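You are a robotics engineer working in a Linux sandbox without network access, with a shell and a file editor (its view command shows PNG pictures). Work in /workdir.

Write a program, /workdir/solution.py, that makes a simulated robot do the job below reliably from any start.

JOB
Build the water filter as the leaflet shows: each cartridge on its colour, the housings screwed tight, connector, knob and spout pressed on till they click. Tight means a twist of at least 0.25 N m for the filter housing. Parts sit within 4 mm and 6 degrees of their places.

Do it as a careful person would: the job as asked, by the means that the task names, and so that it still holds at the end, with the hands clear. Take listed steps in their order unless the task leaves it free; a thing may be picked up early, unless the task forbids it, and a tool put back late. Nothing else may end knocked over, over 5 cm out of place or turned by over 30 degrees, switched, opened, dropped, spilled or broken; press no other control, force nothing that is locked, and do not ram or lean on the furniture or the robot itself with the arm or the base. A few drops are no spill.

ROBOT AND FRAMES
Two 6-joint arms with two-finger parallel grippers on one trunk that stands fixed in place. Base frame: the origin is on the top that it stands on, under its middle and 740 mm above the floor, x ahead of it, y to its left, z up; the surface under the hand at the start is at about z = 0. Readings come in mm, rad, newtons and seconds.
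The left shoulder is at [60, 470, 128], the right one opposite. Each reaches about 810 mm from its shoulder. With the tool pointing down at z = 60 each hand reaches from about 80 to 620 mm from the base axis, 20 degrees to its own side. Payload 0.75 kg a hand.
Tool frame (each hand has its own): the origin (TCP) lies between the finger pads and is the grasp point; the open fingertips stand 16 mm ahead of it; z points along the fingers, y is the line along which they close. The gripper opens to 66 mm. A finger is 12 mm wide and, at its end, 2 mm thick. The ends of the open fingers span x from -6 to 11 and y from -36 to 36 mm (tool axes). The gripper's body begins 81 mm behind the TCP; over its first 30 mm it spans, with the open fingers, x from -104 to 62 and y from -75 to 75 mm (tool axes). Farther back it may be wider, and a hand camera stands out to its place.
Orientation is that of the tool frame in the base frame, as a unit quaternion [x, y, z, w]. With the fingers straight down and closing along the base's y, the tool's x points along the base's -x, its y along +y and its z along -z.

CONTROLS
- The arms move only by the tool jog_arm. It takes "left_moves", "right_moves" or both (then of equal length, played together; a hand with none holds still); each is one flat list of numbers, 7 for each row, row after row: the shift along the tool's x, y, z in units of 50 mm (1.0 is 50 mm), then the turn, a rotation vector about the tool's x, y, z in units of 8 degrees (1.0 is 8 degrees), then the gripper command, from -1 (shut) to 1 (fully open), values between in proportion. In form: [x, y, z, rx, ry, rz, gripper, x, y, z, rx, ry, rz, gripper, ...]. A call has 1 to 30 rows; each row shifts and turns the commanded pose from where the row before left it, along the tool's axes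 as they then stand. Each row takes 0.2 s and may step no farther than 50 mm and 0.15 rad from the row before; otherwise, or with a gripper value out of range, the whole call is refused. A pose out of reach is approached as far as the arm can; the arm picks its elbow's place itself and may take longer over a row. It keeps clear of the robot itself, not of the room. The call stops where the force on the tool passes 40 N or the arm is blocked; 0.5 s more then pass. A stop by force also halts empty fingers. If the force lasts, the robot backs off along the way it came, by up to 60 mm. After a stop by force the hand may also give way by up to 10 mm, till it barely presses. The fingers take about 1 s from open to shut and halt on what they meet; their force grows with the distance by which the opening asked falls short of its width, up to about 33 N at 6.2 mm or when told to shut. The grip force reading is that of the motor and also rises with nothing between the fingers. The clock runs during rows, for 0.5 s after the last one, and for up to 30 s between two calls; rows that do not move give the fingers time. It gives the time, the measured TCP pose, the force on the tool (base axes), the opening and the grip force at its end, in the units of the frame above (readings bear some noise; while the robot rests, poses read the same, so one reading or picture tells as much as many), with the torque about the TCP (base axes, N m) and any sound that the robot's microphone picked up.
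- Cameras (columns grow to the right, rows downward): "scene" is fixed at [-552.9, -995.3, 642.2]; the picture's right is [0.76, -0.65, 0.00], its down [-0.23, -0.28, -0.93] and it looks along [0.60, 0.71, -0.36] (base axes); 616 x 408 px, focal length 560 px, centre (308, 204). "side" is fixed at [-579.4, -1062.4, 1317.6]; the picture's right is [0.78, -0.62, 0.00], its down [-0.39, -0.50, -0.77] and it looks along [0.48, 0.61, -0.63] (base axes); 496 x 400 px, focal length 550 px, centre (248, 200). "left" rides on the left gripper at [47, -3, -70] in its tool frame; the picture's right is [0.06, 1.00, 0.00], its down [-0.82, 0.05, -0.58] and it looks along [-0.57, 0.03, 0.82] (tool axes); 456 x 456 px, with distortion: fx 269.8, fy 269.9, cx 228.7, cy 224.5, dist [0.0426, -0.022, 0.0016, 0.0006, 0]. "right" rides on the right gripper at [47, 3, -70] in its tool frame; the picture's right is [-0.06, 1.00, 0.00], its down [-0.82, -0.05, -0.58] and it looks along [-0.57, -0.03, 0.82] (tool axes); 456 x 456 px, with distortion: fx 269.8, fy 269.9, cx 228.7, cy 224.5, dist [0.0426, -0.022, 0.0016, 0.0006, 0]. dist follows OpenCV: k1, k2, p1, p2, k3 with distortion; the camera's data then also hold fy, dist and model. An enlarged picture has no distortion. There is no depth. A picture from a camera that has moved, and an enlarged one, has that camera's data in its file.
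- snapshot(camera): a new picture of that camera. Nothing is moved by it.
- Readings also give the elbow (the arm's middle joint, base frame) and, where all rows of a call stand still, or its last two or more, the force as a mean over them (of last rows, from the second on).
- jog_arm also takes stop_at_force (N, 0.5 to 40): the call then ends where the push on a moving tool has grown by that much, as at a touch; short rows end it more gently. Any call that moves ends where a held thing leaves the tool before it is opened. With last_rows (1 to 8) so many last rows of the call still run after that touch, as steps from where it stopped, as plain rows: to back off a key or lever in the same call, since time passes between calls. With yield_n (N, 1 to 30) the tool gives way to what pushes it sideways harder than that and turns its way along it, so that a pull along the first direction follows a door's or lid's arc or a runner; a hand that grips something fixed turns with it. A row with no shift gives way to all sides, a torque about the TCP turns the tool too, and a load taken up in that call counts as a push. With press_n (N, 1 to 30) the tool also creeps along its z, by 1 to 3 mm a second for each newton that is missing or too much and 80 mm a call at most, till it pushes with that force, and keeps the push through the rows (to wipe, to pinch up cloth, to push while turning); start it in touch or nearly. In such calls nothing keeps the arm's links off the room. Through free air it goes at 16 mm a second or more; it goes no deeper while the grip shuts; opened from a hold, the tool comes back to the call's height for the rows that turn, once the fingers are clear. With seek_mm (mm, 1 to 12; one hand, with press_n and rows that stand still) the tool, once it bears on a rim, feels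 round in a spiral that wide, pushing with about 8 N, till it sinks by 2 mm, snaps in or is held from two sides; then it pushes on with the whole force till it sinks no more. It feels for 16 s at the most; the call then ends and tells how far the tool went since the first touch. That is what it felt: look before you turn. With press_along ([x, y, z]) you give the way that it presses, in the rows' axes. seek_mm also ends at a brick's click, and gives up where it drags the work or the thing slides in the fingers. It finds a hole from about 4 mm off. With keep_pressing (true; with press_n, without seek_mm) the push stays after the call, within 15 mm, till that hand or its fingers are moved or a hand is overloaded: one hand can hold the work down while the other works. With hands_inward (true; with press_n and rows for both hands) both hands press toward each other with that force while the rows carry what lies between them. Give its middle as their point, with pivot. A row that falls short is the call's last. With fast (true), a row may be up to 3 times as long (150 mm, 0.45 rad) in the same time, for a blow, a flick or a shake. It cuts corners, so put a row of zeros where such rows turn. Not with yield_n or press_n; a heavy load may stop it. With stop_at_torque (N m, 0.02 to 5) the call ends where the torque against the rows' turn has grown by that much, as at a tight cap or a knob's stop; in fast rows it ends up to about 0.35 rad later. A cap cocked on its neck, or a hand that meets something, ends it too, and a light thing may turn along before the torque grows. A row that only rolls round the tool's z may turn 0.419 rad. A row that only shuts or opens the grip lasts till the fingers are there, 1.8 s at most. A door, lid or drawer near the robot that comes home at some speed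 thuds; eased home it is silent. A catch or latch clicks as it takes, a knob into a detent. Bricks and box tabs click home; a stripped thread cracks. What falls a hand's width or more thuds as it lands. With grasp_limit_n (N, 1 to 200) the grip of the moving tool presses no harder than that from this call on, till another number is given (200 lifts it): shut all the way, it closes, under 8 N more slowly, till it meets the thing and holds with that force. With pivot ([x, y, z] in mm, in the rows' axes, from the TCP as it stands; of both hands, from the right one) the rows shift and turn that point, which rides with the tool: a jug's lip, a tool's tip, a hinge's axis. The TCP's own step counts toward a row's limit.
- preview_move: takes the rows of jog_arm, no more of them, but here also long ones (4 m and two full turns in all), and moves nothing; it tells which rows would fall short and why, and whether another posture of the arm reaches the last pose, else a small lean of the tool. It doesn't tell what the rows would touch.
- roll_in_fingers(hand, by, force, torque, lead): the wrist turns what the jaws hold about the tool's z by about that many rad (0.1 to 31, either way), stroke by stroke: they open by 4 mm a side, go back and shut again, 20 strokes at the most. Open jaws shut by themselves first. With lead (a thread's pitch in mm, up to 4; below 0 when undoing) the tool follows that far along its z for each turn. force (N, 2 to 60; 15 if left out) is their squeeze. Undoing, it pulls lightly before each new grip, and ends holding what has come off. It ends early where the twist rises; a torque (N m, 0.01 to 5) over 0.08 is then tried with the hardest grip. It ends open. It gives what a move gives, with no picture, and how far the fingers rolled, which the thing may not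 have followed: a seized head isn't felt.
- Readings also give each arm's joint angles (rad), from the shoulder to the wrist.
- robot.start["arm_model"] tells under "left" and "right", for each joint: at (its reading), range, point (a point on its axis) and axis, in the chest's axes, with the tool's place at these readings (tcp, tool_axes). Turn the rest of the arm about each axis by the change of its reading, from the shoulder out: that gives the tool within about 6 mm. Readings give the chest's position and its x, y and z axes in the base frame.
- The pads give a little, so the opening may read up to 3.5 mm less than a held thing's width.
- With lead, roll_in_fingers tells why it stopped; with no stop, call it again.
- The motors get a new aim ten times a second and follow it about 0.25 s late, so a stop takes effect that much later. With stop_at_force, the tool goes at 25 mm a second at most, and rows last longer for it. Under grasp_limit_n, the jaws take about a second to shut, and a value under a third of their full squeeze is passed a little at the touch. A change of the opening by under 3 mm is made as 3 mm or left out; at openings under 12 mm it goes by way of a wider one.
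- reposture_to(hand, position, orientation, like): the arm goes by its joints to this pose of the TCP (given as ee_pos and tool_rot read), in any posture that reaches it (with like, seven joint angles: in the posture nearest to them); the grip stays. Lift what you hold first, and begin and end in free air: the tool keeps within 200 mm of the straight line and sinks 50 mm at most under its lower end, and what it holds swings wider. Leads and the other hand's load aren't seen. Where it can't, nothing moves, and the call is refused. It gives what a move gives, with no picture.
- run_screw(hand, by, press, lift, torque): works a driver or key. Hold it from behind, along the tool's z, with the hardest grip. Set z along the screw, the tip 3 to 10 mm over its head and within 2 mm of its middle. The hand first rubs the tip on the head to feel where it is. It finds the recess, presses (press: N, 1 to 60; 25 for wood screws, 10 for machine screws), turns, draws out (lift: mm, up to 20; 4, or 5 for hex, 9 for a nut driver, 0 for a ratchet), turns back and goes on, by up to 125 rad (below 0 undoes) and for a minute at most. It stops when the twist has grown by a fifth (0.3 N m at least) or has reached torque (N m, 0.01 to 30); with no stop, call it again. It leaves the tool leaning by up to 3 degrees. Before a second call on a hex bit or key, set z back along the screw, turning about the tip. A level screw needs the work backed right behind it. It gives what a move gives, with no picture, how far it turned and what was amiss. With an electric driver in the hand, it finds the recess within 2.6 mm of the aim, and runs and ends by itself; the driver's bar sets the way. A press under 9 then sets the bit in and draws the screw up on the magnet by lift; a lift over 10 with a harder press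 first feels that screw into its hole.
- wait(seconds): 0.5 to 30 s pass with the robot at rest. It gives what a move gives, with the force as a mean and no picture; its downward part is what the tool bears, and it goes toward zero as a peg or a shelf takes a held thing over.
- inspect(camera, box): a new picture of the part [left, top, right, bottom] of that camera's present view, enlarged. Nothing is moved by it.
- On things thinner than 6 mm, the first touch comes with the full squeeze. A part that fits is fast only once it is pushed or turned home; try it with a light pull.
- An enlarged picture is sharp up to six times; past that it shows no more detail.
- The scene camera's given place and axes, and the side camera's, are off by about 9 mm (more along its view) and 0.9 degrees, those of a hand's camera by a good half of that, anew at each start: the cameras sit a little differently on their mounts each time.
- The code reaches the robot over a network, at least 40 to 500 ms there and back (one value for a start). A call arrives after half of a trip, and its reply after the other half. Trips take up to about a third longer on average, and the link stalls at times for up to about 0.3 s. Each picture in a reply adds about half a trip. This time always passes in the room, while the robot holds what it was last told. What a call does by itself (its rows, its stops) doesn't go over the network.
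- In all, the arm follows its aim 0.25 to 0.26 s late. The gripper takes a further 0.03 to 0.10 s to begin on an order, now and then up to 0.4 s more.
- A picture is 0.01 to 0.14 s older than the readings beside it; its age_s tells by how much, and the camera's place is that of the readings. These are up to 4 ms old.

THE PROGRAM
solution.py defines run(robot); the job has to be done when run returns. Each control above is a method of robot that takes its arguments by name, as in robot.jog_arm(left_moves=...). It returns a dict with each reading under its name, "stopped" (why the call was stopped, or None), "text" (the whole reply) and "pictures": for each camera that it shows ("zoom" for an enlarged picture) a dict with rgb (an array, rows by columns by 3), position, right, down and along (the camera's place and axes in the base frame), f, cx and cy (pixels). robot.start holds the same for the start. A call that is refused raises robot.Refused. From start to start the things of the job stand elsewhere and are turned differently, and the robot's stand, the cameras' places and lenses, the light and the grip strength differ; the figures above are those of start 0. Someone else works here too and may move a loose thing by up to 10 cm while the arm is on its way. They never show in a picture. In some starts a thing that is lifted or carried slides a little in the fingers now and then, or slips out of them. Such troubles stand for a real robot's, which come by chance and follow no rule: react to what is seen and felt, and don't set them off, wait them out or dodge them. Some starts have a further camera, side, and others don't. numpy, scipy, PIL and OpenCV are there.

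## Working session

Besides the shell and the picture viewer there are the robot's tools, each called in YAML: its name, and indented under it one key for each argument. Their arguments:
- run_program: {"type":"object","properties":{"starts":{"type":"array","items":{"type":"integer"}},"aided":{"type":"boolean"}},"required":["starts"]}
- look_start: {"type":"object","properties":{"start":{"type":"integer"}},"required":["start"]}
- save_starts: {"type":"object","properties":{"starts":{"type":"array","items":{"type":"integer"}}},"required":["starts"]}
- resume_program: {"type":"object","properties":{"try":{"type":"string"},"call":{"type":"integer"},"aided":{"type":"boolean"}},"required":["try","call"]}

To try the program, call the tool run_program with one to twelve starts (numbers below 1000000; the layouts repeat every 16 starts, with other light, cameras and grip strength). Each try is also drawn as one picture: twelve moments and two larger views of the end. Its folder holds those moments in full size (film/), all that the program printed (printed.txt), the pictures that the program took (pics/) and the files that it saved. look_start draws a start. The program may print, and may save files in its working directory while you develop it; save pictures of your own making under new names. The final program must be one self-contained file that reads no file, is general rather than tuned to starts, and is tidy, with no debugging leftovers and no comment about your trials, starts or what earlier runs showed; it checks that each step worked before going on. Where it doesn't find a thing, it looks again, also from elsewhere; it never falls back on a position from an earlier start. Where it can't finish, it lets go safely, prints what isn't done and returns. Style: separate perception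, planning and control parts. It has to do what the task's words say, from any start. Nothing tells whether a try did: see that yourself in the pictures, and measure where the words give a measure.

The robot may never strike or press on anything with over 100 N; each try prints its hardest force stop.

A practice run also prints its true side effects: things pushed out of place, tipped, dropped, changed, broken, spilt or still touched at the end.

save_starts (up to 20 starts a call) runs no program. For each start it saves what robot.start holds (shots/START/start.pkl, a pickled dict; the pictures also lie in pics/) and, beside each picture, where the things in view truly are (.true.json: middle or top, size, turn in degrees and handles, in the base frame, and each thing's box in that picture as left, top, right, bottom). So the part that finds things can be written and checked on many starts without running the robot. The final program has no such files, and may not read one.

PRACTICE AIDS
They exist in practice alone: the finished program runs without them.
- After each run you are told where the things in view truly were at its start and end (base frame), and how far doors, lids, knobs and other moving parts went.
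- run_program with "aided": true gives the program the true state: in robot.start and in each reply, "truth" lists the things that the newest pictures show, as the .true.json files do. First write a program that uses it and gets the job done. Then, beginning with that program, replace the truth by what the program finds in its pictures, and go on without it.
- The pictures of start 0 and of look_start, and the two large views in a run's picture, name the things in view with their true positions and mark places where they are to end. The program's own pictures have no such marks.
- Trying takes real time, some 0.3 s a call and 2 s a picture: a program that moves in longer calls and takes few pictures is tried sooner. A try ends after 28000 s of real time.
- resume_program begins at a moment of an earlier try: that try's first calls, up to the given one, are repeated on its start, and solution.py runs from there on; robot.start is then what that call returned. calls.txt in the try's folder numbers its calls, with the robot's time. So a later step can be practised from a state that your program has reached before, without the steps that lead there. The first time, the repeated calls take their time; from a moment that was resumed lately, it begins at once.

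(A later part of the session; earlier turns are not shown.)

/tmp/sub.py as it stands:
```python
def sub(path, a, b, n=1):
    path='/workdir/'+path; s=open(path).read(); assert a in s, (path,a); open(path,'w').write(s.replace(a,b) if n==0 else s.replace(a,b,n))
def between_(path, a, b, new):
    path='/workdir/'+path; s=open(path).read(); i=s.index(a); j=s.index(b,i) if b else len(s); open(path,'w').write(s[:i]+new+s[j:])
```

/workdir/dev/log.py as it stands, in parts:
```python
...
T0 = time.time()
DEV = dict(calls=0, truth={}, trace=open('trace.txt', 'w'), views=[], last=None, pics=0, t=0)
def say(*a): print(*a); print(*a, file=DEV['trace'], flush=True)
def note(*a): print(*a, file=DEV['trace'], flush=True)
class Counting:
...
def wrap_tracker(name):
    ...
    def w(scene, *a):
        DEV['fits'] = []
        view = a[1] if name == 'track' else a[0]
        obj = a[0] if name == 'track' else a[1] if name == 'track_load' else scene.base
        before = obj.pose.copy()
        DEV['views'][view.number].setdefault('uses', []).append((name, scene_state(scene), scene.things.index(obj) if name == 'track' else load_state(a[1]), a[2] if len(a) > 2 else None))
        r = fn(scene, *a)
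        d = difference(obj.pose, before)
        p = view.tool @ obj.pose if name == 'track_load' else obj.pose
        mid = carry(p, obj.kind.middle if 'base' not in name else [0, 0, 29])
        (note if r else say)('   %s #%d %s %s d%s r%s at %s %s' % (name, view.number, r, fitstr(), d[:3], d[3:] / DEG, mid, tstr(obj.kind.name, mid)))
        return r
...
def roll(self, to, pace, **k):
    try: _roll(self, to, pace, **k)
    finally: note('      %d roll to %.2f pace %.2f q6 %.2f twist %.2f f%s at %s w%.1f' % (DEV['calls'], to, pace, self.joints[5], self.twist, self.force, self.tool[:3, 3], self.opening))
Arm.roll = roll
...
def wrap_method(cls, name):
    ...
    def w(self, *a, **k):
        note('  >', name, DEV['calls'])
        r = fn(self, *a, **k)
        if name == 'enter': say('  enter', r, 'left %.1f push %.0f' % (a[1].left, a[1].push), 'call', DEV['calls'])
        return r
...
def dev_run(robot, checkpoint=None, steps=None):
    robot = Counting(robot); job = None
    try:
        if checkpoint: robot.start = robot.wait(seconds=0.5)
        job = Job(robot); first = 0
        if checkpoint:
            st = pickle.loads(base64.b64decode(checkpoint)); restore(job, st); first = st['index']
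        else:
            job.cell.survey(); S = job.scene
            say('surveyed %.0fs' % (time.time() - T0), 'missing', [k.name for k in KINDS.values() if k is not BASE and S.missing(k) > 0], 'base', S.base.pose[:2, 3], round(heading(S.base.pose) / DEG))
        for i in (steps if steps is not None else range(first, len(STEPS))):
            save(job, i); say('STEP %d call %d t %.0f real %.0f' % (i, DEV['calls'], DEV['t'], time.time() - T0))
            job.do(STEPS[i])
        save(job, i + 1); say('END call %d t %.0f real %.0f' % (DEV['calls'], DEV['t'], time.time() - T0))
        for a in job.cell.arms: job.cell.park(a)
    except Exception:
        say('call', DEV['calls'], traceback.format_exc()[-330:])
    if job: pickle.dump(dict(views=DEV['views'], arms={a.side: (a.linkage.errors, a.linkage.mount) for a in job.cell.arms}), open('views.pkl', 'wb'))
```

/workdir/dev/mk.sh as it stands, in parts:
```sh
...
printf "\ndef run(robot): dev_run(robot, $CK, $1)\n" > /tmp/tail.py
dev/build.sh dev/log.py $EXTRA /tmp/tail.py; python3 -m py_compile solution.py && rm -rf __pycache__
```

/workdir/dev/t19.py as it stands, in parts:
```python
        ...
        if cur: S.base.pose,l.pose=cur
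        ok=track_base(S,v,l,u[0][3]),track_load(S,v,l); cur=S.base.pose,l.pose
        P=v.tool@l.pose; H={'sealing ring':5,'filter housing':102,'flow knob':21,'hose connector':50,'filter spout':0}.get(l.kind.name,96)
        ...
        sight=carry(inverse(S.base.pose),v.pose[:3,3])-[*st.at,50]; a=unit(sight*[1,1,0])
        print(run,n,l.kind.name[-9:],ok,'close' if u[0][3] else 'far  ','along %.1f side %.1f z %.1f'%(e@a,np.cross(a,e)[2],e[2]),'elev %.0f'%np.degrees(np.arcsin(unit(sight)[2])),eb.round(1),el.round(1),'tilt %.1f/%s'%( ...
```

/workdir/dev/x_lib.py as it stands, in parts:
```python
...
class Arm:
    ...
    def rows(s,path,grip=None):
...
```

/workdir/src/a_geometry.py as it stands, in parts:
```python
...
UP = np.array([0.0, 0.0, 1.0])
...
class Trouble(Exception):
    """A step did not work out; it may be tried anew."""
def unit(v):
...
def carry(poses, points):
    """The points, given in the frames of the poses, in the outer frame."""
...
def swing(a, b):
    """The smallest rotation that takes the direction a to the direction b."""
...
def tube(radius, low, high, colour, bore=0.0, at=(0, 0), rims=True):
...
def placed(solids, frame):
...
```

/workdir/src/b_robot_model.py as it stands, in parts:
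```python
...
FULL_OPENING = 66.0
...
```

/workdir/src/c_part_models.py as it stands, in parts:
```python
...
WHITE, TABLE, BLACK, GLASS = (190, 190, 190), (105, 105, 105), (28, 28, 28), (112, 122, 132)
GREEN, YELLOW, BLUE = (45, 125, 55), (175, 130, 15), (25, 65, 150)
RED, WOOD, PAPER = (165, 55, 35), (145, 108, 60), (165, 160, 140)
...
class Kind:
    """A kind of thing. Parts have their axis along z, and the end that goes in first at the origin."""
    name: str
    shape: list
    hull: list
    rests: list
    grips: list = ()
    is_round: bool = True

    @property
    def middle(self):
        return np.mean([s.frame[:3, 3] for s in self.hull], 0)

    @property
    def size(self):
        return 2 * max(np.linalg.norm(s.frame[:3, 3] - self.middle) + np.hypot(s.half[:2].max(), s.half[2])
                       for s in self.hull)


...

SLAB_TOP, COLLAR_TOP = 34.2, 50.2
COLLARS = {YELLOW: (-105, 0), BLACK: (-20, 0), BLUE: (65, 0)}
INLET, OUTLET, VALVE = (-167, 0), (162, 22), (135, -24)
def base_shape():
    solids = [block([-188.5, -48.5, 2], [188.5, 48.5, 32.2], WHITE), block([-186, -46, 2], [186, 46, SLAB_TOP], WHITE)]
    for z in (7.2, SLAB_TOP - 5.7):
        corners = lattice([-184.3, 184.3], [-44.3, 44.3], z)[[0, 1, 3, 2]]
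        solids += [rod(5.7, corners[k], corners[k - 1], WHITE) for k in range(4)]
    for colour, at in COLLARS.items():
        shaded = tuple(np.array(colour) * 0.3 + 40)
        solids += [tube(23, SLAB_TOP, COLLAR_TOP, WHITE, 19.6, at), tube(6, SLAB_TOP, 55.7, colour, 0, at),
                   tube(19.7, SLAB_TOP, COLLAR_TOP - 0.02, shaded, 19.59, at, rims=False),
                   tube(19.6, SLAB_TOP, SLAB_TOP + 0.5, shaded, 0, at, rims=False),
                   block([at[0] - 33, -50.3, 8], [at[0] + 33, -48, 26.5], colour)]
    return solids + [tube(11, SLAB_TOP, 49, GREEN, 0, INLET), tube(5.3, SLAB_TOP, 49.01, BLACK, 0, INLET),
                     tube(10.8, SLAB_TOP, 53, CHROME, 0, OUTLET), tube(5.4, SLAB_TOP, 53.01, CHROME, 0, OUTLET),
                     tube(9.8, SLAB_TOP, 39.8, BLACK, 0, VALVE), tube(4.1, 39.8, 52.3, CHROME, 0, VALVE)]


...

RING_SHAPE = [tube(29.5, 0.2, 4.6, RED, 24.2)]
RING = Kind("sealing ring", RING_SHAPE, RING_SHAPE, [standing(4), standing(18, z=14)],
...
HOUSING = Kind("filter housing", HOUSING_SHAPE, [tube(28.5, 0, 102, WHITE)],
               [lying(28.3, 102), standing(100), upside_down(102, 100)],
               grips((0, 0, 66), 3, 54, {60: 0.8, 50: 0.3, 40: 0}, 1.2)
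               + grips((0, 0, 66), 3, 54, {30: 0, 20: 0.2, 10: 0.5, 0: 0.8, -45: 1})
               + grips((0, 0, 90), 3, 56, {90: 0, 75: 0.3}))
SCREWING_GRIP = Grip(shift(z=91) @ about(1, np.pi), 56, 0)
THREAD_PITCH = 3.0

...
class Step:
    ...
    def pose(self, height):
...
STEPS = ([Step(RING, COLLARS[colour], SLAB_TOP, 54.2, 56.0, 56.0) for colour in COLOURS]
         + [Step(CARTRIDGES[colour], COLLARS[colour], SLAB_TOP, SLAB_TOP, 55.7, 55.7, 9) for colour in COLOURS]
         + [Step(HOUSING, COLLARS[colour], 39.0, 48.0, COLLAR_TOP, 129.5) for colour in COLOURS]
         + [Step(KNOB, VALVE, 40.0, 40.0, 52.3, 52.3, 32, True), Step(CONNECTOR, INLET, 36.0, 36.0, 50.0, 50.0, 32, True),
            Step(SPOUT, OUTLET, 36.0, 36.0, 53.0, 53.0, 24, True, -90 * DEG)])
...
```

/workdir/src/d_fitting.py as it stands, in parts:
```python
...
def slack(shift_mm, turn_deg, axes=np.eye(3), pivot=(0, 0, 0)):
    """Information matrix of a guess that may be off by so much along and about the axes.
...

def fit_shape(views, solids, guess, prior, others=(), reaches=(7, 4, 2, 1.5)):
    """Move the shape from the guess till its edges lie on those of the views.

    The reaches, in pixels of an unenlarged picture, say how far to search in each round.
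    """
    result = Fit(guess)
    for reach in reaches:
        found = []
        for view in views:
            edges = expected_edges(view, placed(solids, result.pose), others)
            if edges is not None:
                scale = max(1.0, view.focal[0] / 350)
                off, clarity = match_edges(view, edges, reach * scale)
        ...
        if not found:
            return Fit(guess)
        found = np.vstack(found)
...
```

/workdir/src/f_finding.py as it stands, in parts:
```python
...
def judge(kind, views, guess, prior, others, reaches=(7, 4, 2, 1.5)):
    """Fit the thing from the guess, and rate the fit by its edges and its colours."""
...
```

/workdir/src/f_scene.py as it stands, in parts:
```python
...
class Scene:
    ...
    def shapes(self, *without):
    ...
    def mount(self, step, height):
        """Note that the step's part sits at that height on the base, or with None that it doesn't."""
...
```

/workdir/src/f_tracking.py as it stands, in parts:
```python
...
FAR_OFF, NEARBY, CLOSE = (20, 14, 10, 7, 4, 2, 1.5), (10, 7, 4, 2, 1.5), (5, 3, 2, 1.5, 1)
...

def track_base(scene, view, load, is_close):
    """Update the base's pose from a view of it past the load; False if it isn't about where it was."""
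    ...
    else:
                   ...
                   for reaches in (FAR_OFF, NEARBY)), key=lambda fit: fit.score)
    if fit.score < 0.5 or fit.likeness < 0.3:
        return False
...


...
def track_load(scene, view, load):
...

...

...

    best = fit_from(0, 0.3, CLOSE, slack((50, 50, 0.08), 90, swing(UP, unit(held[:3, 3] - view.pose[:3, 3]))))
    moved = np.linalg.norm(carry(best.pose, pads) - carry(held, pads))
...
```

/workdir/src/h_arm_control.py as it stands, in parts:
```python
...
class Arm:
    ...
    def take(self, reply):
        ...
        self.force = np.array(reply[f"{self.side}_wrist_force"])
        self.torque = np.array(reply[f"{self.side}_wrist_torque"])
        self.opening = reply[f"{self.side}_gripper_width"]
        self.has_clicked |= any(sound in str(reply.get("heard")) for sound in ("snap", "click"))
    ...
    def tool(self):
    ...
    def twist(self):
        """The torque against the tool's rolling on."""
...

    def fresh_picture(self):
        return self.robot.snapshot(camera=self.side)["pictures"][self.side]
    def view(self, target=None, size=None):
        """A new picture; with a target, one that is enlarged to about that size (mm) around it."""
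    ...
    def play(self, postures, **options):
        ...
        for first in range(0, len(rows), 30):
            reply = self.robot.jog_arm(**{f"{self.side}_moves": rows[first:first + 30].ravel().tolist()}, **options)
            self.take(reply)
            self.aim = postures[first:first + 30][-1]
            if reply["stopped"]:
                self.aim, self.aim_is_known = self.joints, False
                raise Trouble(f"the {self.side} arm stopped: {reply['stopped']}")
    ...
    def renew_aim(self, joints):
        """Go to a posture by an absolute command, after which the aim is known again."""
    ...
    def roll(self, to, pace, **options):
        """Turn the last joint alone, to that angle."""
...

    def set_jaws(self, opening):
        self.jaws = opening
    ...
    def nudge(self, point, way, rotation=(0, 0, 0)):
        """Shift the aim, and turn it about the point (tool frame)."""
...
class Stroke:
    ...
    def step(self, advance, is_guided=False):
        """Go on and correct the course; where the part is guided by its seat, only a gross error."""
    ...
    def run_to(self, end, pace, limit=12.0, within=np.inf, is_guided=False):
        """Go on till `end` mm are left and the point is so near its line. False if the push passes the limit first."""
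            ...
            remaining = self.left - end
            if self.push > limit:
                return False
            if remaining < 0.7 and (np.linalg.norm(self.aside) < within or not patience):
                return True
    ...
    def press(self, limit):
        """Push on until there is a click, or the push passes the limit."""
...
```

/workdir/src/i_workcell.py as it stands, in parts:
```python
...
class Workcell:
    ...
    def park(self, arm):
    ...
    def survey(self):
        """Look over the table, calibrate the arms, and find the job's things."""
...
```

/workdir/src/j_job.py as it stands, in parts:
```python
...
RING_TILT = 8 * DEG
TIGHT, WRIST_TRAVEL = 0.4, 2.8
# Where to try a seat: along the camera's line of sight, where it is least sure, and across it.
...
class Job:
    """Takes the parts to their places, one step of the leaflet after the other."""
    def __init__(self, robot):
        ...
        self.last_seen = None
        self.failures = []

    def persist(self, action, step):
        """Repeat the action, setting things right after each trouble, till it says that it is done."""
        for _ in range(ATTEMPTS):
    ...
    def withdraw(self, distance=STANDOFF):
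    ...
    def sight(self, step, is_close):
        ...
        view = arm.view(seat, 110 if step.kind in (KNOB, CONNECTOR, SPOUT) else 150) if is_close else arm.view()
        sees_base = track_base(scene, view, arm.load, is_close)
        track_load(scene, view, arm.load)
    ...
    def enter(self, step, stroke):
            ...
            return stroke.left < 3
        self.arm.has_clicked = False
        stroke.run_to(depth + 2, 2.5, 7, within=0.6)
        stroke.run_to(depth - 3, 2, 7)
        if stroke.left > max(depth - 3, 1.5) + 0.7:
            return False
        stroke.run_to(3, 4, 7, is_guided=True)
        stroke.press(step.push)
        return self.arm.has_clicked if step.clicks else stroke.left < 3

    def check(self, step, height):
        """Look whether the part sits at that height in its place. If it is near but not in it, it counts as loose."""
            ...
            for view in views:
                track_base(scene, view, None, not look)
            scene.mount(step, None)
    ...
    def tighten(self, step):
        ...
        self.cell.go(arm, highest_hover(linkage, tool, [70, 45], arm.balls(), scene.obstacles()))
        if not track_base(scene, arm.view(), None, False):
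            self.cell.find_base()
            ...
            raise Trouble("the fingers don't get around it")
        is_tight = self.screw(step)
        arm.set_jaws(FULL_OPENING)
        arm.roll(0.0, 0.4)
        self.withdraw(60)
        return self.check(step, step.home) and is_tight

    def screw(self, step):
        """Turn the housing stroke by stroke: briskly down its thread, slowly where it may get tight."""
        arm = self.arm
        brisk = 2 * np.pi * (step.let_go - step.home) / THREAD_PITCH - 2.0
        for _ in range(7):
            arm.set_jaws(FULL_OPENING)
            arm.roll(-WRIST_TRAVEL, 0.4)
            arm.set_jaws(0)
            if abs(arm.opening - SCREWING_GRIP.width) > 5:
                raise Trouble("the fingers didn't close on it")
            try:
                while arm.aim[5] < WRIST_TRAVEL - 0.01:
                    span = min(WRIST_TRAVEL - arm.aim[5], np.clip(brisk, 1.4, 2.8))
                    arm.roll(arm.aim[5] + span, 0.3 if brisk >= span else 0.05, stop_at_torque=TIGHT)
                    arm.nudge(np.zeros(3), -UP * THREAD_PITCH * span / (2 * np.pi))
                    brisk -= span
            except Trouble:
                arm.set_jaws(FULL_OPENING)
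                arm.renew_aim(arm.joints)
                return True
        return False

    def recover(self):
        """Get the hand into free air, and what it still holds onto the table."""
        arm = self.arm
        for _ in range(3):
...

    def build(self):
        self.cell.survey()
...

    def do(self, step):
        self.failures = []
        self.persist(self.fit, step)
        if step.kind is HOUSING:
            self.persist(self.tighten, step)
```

View /tmp/m.png

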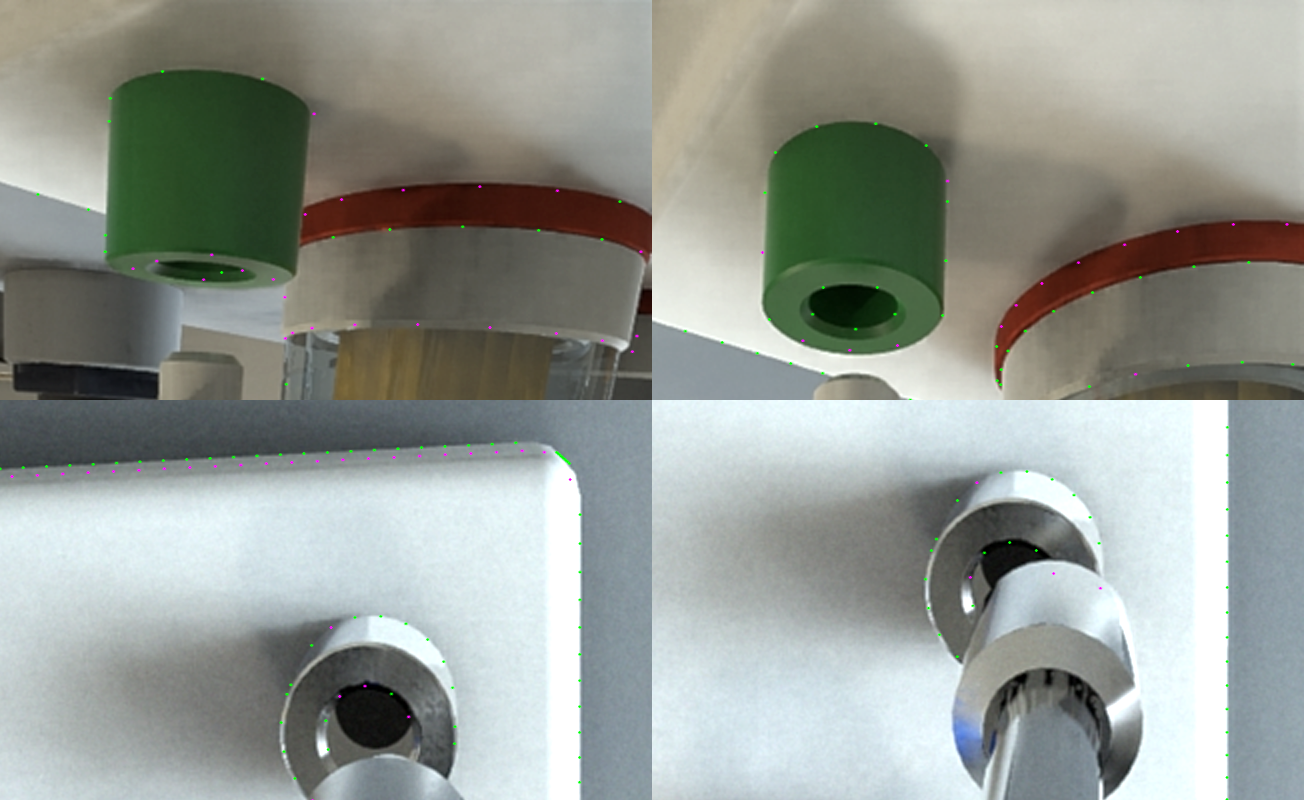

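```bash
cd /workdir; cat > /tmp/e.py <<'EOF'
exec(open('/tmp/sub.py').read())
sub('src/c_part_models.py','SLAB_TOP, COLLAR_TOP = 34.2, 50.2','SLAB_TOP, COLLAR_TOP = 34.1, 50.1')
sub('src/c_part_models.py','tube(11, SLAB_TOP, 49, GREEN, 0, INLET), tube(5.3, SLAB_TOP, 49.01, BLACK, 0, INLET),','tube(10.9, SLAB_TOP, 49.8, GREEN, 6.2, INLET), tube(6.2, SLAB_TOP, 49, GREEN, 0, INLET, rims=False),\n                     tube(5.3, SLAB_TOP, 49.01, BLACK, 0, INLET),')
sub('src/c_part_models.py','tube(29.5, 0.2, 4.6, RED, 24.2)','tube(29.6, 0.05, 4.8, RED, 24.2)')
sub('src/d_fitting.py','''def fit_shape(''','''def keep_depth(view, point, frame, spread):
    """Information matrix that keeps a point of the thing in that frame at its distance from the camera."""
    return slack((50, 50, spread), 90, swing(UP, unit(point - view.pose[:3, 3])), point - frame[:3, 3])


def fit_shape(''')
sub('src/f_tracking.py','slack((50, 50, 0.08), 90, swing(UP, unit(held[:3, 3] - view.pose[:3, 3])))','keep_depth(view, held[:3, 3], held, 0.08)')
between_('src/f_tracking.py','def track_base(','    else:\n        level','''def track_base(scene, view, load, seat=None):
    """Update the base's pose from a view past the load, or a close one of a seat; False if it isn't about where it was."""
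    base = scene.base
    others = scene.shapes(base) + (placed(load.kind.shape, view.tool @ load.pose) if load else [])
    if seat is not None:
        prior = slack(2, 0.4, pivot=seat - base.pose[:3, 3]) + keep_depth(view, seat, base.pose, 0.2)
        fit = judge(base.kind, [view], base.pose, prior, others, CLOSE)
''')
sub('src/f_tracking.py','if fit.score < 0.5 or fit.likeness < 0.3:','if fit.score < (0.5 if seat is None else 0.4) or fit.likeness < 0.3:')
sub('src/j_job.py','track_base(scene, view, arm.load, is_close)','track_base(scene, view, arm.load, seat if is_close else None)')
sub('src/j_job.py','track_base(scene, view, None, not look)','track_base(scene, view, None, None if look else middle)')
sub('src/j_job.py','track_base(scene, arm.view(), None, False)','track_base(scene, arm.view(), None)')
between_('src/j_job.py','        self.arm.has_clicked = False\n','    def check(','''        self.arm.has_clicked = False
        stroke.run_to(depth + 3, 2.5, 7, within=0.7)
        stroke.run_to(depth - 3, 2, 4)
        if not stroke.run_to(max(0.4 * depth, 2.5), 2.5, min(step.push, PROBE), is_guided=True):
            return self.arm.has_clicked
        stroke.press(step.push)
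        return self.arm.has_clicked if step.clicks else stroke.left < 3.5

''')
sub('src/j_job.py','TIGHT, WRIST_TRAVEL','''# A part that is a little off its seat slides in under this push (N), and doesn't yet slip in the fingers.
PROBE = 14.0
TIGHT, WRIST_TRAVEL''')
sub('src/h_arm_control.py','''            if self.push > limit:
                return False
            if remaining''','''            if self.push > limit:
                return False
            if remaining''')
sub('dev/log.py',"a[2] if len(a) > 2 else None))","a[2] if len(a) > 2 else None))")
sub('dev/t19.py',"ok=track_base(S,v,l,u[0][3]),","cl=u[0][3]; cl=(carry(S.base.pose,[*min((s for s in STEPS if s.kind is l.kind),key=lambda s:np.linalg.norm((S.base.pose@s.pose(0))[:2,3]-(v.tool@l.pose)[:2,3])).at,60]) if cl else None) if isinstance(cl,bool) else cl; ok=track_base(S,v,l,cl),")
sub('dev/t19.py',"'close' if u[0][3] else","'close' if cl is not None else")
EOF
python3 /tmp/e.py; cd dev; python3 t19.py 037 038 036 033 | cut -c1-140 | grep close
```

```text
037 3 connector (True, True) close along -0.1 side 0.3 z 0.3 elev 11 [ 0.9 -1.5 -0. ] [ 0.3 -1.5  0.3] tilt 1.2/1
037 4 connector (True, True) close along -0.6 side -0.7 z -0.4 elev 13 [ 1.  -1.7  0.3] [ 0.8 -2.7 -0.1] tilt 2.3/2
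037 5 connector (True, True) close along -0.5 side 0.6 z -0.2 elev 13 [ 1.  -1.7  0.3] [-0.  -1.8  0.1] tilt 2.3/2
037 6 connector (True, True) close along -0.7 side -0.4 z -0.4 elev 13 [ 0.9 -1.5 -0. ] [ 0.4 -2.3 -0.5] tilt 2.3/2
037 7 connector (True, True) close along -0.3 side -0.1 z -0.4 elev 12 [ 1.2 -1.8 -0.1] [ 0.8 -2.1 -0.5] tilt 2.7/2
037 8 connector (True, True) close along -0.9 side 0.2 z -0.6 elev 12 [ 1.1 -1.7  0.1] [ 0.  -2.4 -0.5] tilt 2.9/2
037 13 connector (True, True) close along -0.2 side -0.2 z -0.1 elev 27 [ 1.6 -1.   0.5] [ 1.4 -1.5  0.4] tilt 0.5/1
037 14 connector (True, True) close along -0.7 side 0.0 z -0.3 elev 29 [ 1.6 -1.   0.5] [ 0.9 -1.6  0.3] tilt 2.2/3
037 15 connector (True, True) close along -0.9 side 0.7 z -0.2 elev 31 [ 1.6 -1.1  0.6] [ 0.4 -1.2  0.4] tilt 3.4/4
037 16 connector (True, True) close along -1.2 side 0.1 z -0.5 elev 29 [ 1.6 -1.2  0.7] [ 0.4 -2.   0.1] tilt 1.0/2
037 17 connector (True, True) close along -1.2 side 0.3 z -0.3 elev 29 [ 1.6 -1.1  0.5] [ 0.4 -1.7  0.2] tilt 1.2/2
037 18 connector (True, True) close along -1.2 side 0.3 z -0.9 elev 28 [ 1.4 -0.9  0.6] [ 0.2 -1.5 -0.3] tilt 0.7/1
038 3 connector (True, True) close along 0.4 side 0.2 z 0.4 elev 10 [-0.1 -2.6 -0.7] [-0.1 -2.1 -0.3] tilt 0.5/1
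038 4 connector (True, True) close along 0.4 side -0.2 z 0.3 elev 10 [-0.1 -2.6 -0.3] [ 0.1 -2.3  0. ] tilt 0.4/0
038 5 connector (True, True) close along 0.2 side -0.5 z 0.7 elev 10 [-0.1 -2.6 -0.3] [ 0.1 -2.6  0.4] tilt 0.4/0
038 6 connector (True, True) close along 1.0 side -0.4 z 0.3 elev 10 [-0.1 -2.6 -0.4] [ 0.7 -1.9 -0.1] tilt 0.5/0
038 7 connector (True, True) close along 0.6 side -0.4 z 0.7 elev 10 [ 0.1 -2.8 -0.5] [ 0.6 -2.4  0.3] tilt 0.3/0
036 3 r housing (True, True) close along 0.2 side 0.7 z -0.5 elev 69 [ 2.7 -1.2  0.7] [ 2.8 -2.   0.2] tilt 0.5/0
036 21 r housing (True, False) close along -2.7 side -0.3 z -2.0 elev 80 [ 0.3 -1.6  0.6] [-1.8 -3.5 -1.5] tilt 0.3/1
036 28 r housing (True, False) close along -1.0 side -0.3 z -1.4 elev 65 [ 2.  -1.3  0.3] [ 1.2 -1.2 -1.1] tilt 0.2/1
036 36 flow knob (True, True) close along -1.3 side 0.2 z -1.2 elev 66 [ 1.4 -1.7 -0.1] [ 1.9 -0.4 -1.3] tilt 0.4/0
033 3 cartridge (True, True) close along 0.3 side 0.1 z 0.6 elev 75 [ 0.8 -0.9 -0.4] [ 0.5 -0.9  0.2] tilt 0.1/0
033 8 cartridge (True, True) close along 0.1 side 0.0 z -0.2 elev 67 [ 2.  -1.2 -0.7] [ 1.9 -1.2 -0.9] tilt 0.2/0
```

```bash
cd /workdir; cat > /tmp/e.py <<'EOF'
exec(open('/tmp/sub.py').read())
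sub('src/j_job.py','''        self.failures = []

    def persist''','''        self.failures = []
        self.screwed = 0.0

    def persist''')
between_('src/j_job.py','        is_tight = self.screw(step)','    def recover(','''        is_tight = self.screw(step)
        arm.roll(0.0, 0.4)
        self.withdraw(60)
        if is_tight and self.screwed > THREAD_LENGTH - 2.5:
            scene.mount(step, step.home)
            return True
        return is_tight and self.check(step, step.home)

    def screw(self, step):
        """Turn the housing stroke by stroke: briskly down its thread, slowly where it may get tight. Ends open."""
        arm = self.arm
        for _ in range(6):
            arm.roll(-WRIST_TRAVEL, 0.4)
            arm.set_jaws(0)
            if abs(arm.opening - SCREWING_GRIP.width) > 5:
                raise Trouble("the fingers didn't close on it")
            is_tight = False
            while arm.aim[5] < WRIST_TRAVEL - 0.01 and not is_tight:
                start, brisk = arm.aim[5], THREAD_LENGTH - 2.0 - self.screwed
                span = min(WRIST_TRAVEL - start, np.clip(brisk, 1.4, 2.8))
                is_tight = arm.twist(start + span, 0.3 if brisk >= span else 0.05, TIGHT)
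                self.screwed += arm.aim[5] - start
                if not is_tight:
                    arm.nudge(np.zeros(3), -UP * THREAD_PITCH * span / (2 * np.pi))
            arm.set_jaws(FULL_OPENING)
            if is_tight:
                arm.renew_aim(arm.joints)
                return True
        return False

''')
sub('src/j_job.py','self.screw(step)','self.screw()')
sub('src/j_job.py','def screw(self, step)','def screw(self)')
sub('src/c_part_models.py','THREAD_PITCH = 3.0','THREAD_PITCH, THREAD_LENGTH = 3.0, 6 * np.pi')
between_('src/h_arm_control.py','    @property\n    def twist','    def fresh_picture','')
sub('src/h_arm_control.py','''        self.torque = np.array(reply[f"{self.side}_wrist_torque"])
''','')
sub('src/h_arm_control.py','''    def set_jaws(''','''    def twist(self, to, pace, torque):
        """Roll to that angle; True if the torque against it ends the roll first."""
        try:
            self.roll(to, pace, stop_at_torque=torque)
        except Trouble as trouble:
            if "torque grew" not in str(trouble):
                raise
            return True
        return False

    def set_jaws(''')
sub('src/h_arm_control.py','''            reply = self.robot.jog_arm(**{f"{self.side}_moves": rows[first:first + 30].ravel().tolist()}, **options)
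''','''            try:
                reply = self.robot.jog_arm(**{f"{self.side}_moves": rows[first:first + 30].ravel().tolist()}, **options)
            except self.robot.Refused as refusal:
                raise Trouble(f"the {self.side} arm refused a move: {refusal}")
''')
between_('src/j_job.py','    def build(self)',None,'''    def do(self, step):
        self.failures, self.screwed = [], 0.0
        self.persist(self.fit, step)
        if step.kind is HOUSING:
            self.persist(self.tighten, step)

    def finish(self):
        """Let go of what is still held, and take the hands out of the way."""
        if self.arm.load:
            self.recover()
        for arm in sorted(self.cell.arms, key=lambda arm: arm is not self.arm):
            try:
                self.cell.park(arm)
            except Trouble as trouble:
                print(trouble)


def run(robot):
    job, to_do = Job(robot), list(STEPS)
    try:
        job.cell.survey()
        while to_do:
            job.do(to_do[0])
            to_do.pop(0)
    except Trouble as trouble:
        print(f"Given up: {trouble}.")
    job.finish()
    print("Not done: " + ", ".join(step.kind.name for step in to_do) if to_do else "The filter is built.")
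''')
sub('dev/log.py',"self.joints[5], self.twist, self.force","self.joints[5], -np.array(DEV['last'][self.side + '_wrist_torque']) @ self.tool[:3, 2], self.force")
sub('dev/log.py',"""        for a in job.cell.arms: job.cell.park(a)
    except Exception:
        say('call', DEV['calls'], traceback.format_exc()[-330:])
""","""        OUT('DONE', 'calls', DEV['calls'], 'real %.0f' % (time.time() - T0))
    except Trouble as e:
        say('GIVEN UP', e); OUT('GIVEN UP', e, 'call', DEV['calls'])
    except Exception:
        say('call', DEV['calls'], traceback.format_exc()); OUT(traceback.format_exc()[-300:])
    try: job.finish()
    except Exception: say('call', DEV['calls'], traceback.format_exc()); OUT(traceback.format_exc()[-300:])
""")
sub('dev/log.py',"def say(*a): print(*a); print(*a, file=DEV['trace'], flush=True)\ndef note(*a): print(*a, file=DEV['trace'], flush=True)","""import builtins
OUT = builtins.print
def note(*a): OUT(*a, file=DEV['trace'], flush=True)
def say(*a): note('!', *a)
def print(*a): say('TROUBLE', *a, 'call', DEV['calls']); OUT(str(a[0])[:70])""")
sub('dev/log.py',"""        if name == 'enter':""","""        if name == 'pick': say('  picked w%.1f grip %.1f' % (self.arm.opening, DEV['last'][self.arm.side + '_gripper_force']))
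        if name == 'enter':""")
EOF
python3 /tmp/e.py; cd dev; (ST='range(9,12)' python3 t16.py 0 1 2 3 4 5 6 7 &  ST='range(9,12)' python3 t16.py 8 9 10 11 12 13 14 15; wait) | sort -n
```

```text
0 4s kno:L75/1.7 con:NONE spo:NONE
1 2s kno:R90/0.9 con:R30/4.7 spo:R90/0.3
2 2s kno:R90/0.9 con:R-0/6.8>(200,-180,0) con:Lf40/1.1 spo:Rf75/0.7
3 1s kno:R90/1.2 con:L20/2.8 spo:R90/0.3
4 3s kno:R90/0.9 con:Rf-0/5.6>(365,-120,0) con:Lf40/1.2 spo:R90/0.3
5 7s kno:R90/4.1>(335,-5,1) kno:L90/0.9 con:R40/1.5 spo:NONE
6 1s kno:R75/2.2 con:NONE spo:R90/0.7
7 4s kno:R90/0.9 con:R-0/5.5>(98,-207,0) con:Lf40/1.1 spo:R90/0.3
8 3s kno:R90/0.9 con:Rf-0/6.9>(410,-120,0) con:Lf40/1.2 spo:R90/0.3
9 3s kno:R75/1.8 con:R-0/5.5>(408,-147,0) con:Lf40/1.1 spo:R90/0.3
10 1s kno:R90/0.9 con:L30/1.9 spo:R90/0.4
11 3s kno:L90/0.9 con:Rf30/2.3 spo:NONE
12 7s kno:Lf60/3.1 con:NONE spo:Lf45/5.8
13 3s kno:R90/0.9 con:Rf-0/5.8>(98,-162,0) con:Lf40/1.3 spo:R90/0.3
15 5s kno:Lf60/3.1 con:R-0/8.3>(432,-138,0) con:Rf40/1.2 spo:NONE
```

```bash
cd /workdir; ls; wc -l src/*; ls dev; cat dev/mk.sh dev/build.sh
```

```text
dev
pics
runs
shots
solution.py
src
start0
   196 src/a_geometry.py
   124 src/b_robot_model.py
   202 src/c_part_models.py
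   243 src/d_fitting.py
    68 src/e_calibration.py
   183 src/f_finding.py
   128 src/f_scene.py
   121 src/f_tracking.py
   367 src/g_planning.py
   207 src/h_arm_control.py
   120 src/i_workcell.py
   304 src/j_job.py
  2263 total
build.sh
c1.py
cal.pkl
cal3.pkl
common.py
e1.py
e10.py
e11.py
e12.py
e13.py
e13b.py
e14.py
e15.py
e16.py
e17.py
e2.py
e3.py
e4.py
e5.py
e6.py
e7.py
e8.py
e9.py
log.py
mk.sh
p_servo.py
replay.py
t1.py
t10.py
t11.py
t12.py
t13.py
t14.py
t15.py
t16.py
t17.py
t18.py
t19.py
t2.py
t20.py
t3.py
t4.py
t5.py
t6.py
t7.py
t8.py
t9.py
t_base0.py
t_cal3.py
t_cal4.py
t_cover.py
t_err.py
t_err2.py
t_geo0.py
t_geo1.py
t_geo2.py
t_geo3.py
t_geo4.py
t_geo5.py
t_hand.py
t_kin.py
t_kin2.py
t_lay.py
t_parts.py
t_stiff.py
x_cal.py
x_fit.py
x_lib.py
#!/bin/bash
# mk.sh STEPS [RUNDIR CKINDEX]: practice build; STEPS is a python expression or None
cd /workdir
if [ -n "$2" ]; then CK="'$(base64 -w0 runs/$2/ck$(printf %02d $3).pkl)'"; python3 -c "import pickle;print('resume at call',pickle.load(open('runs/$2/ck%02d.pkl'%$3,'rb'))['calls'])"; else CK=None; fi
printf "\ndef run(robot): dev_run(robot, $CK, $1)\n" > /tmp/tail.py
dev/build.sh dev/log.py $EXTRA /tmp/tail.py; python3 -m py_compile solution.py && rm -rf __pycache__
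#!/bin/bash
# build.sh [extra files]: solution.py from the sources, with optional practice code appended
cd /workdir; cat src/*.py "$@" > solution.py
```

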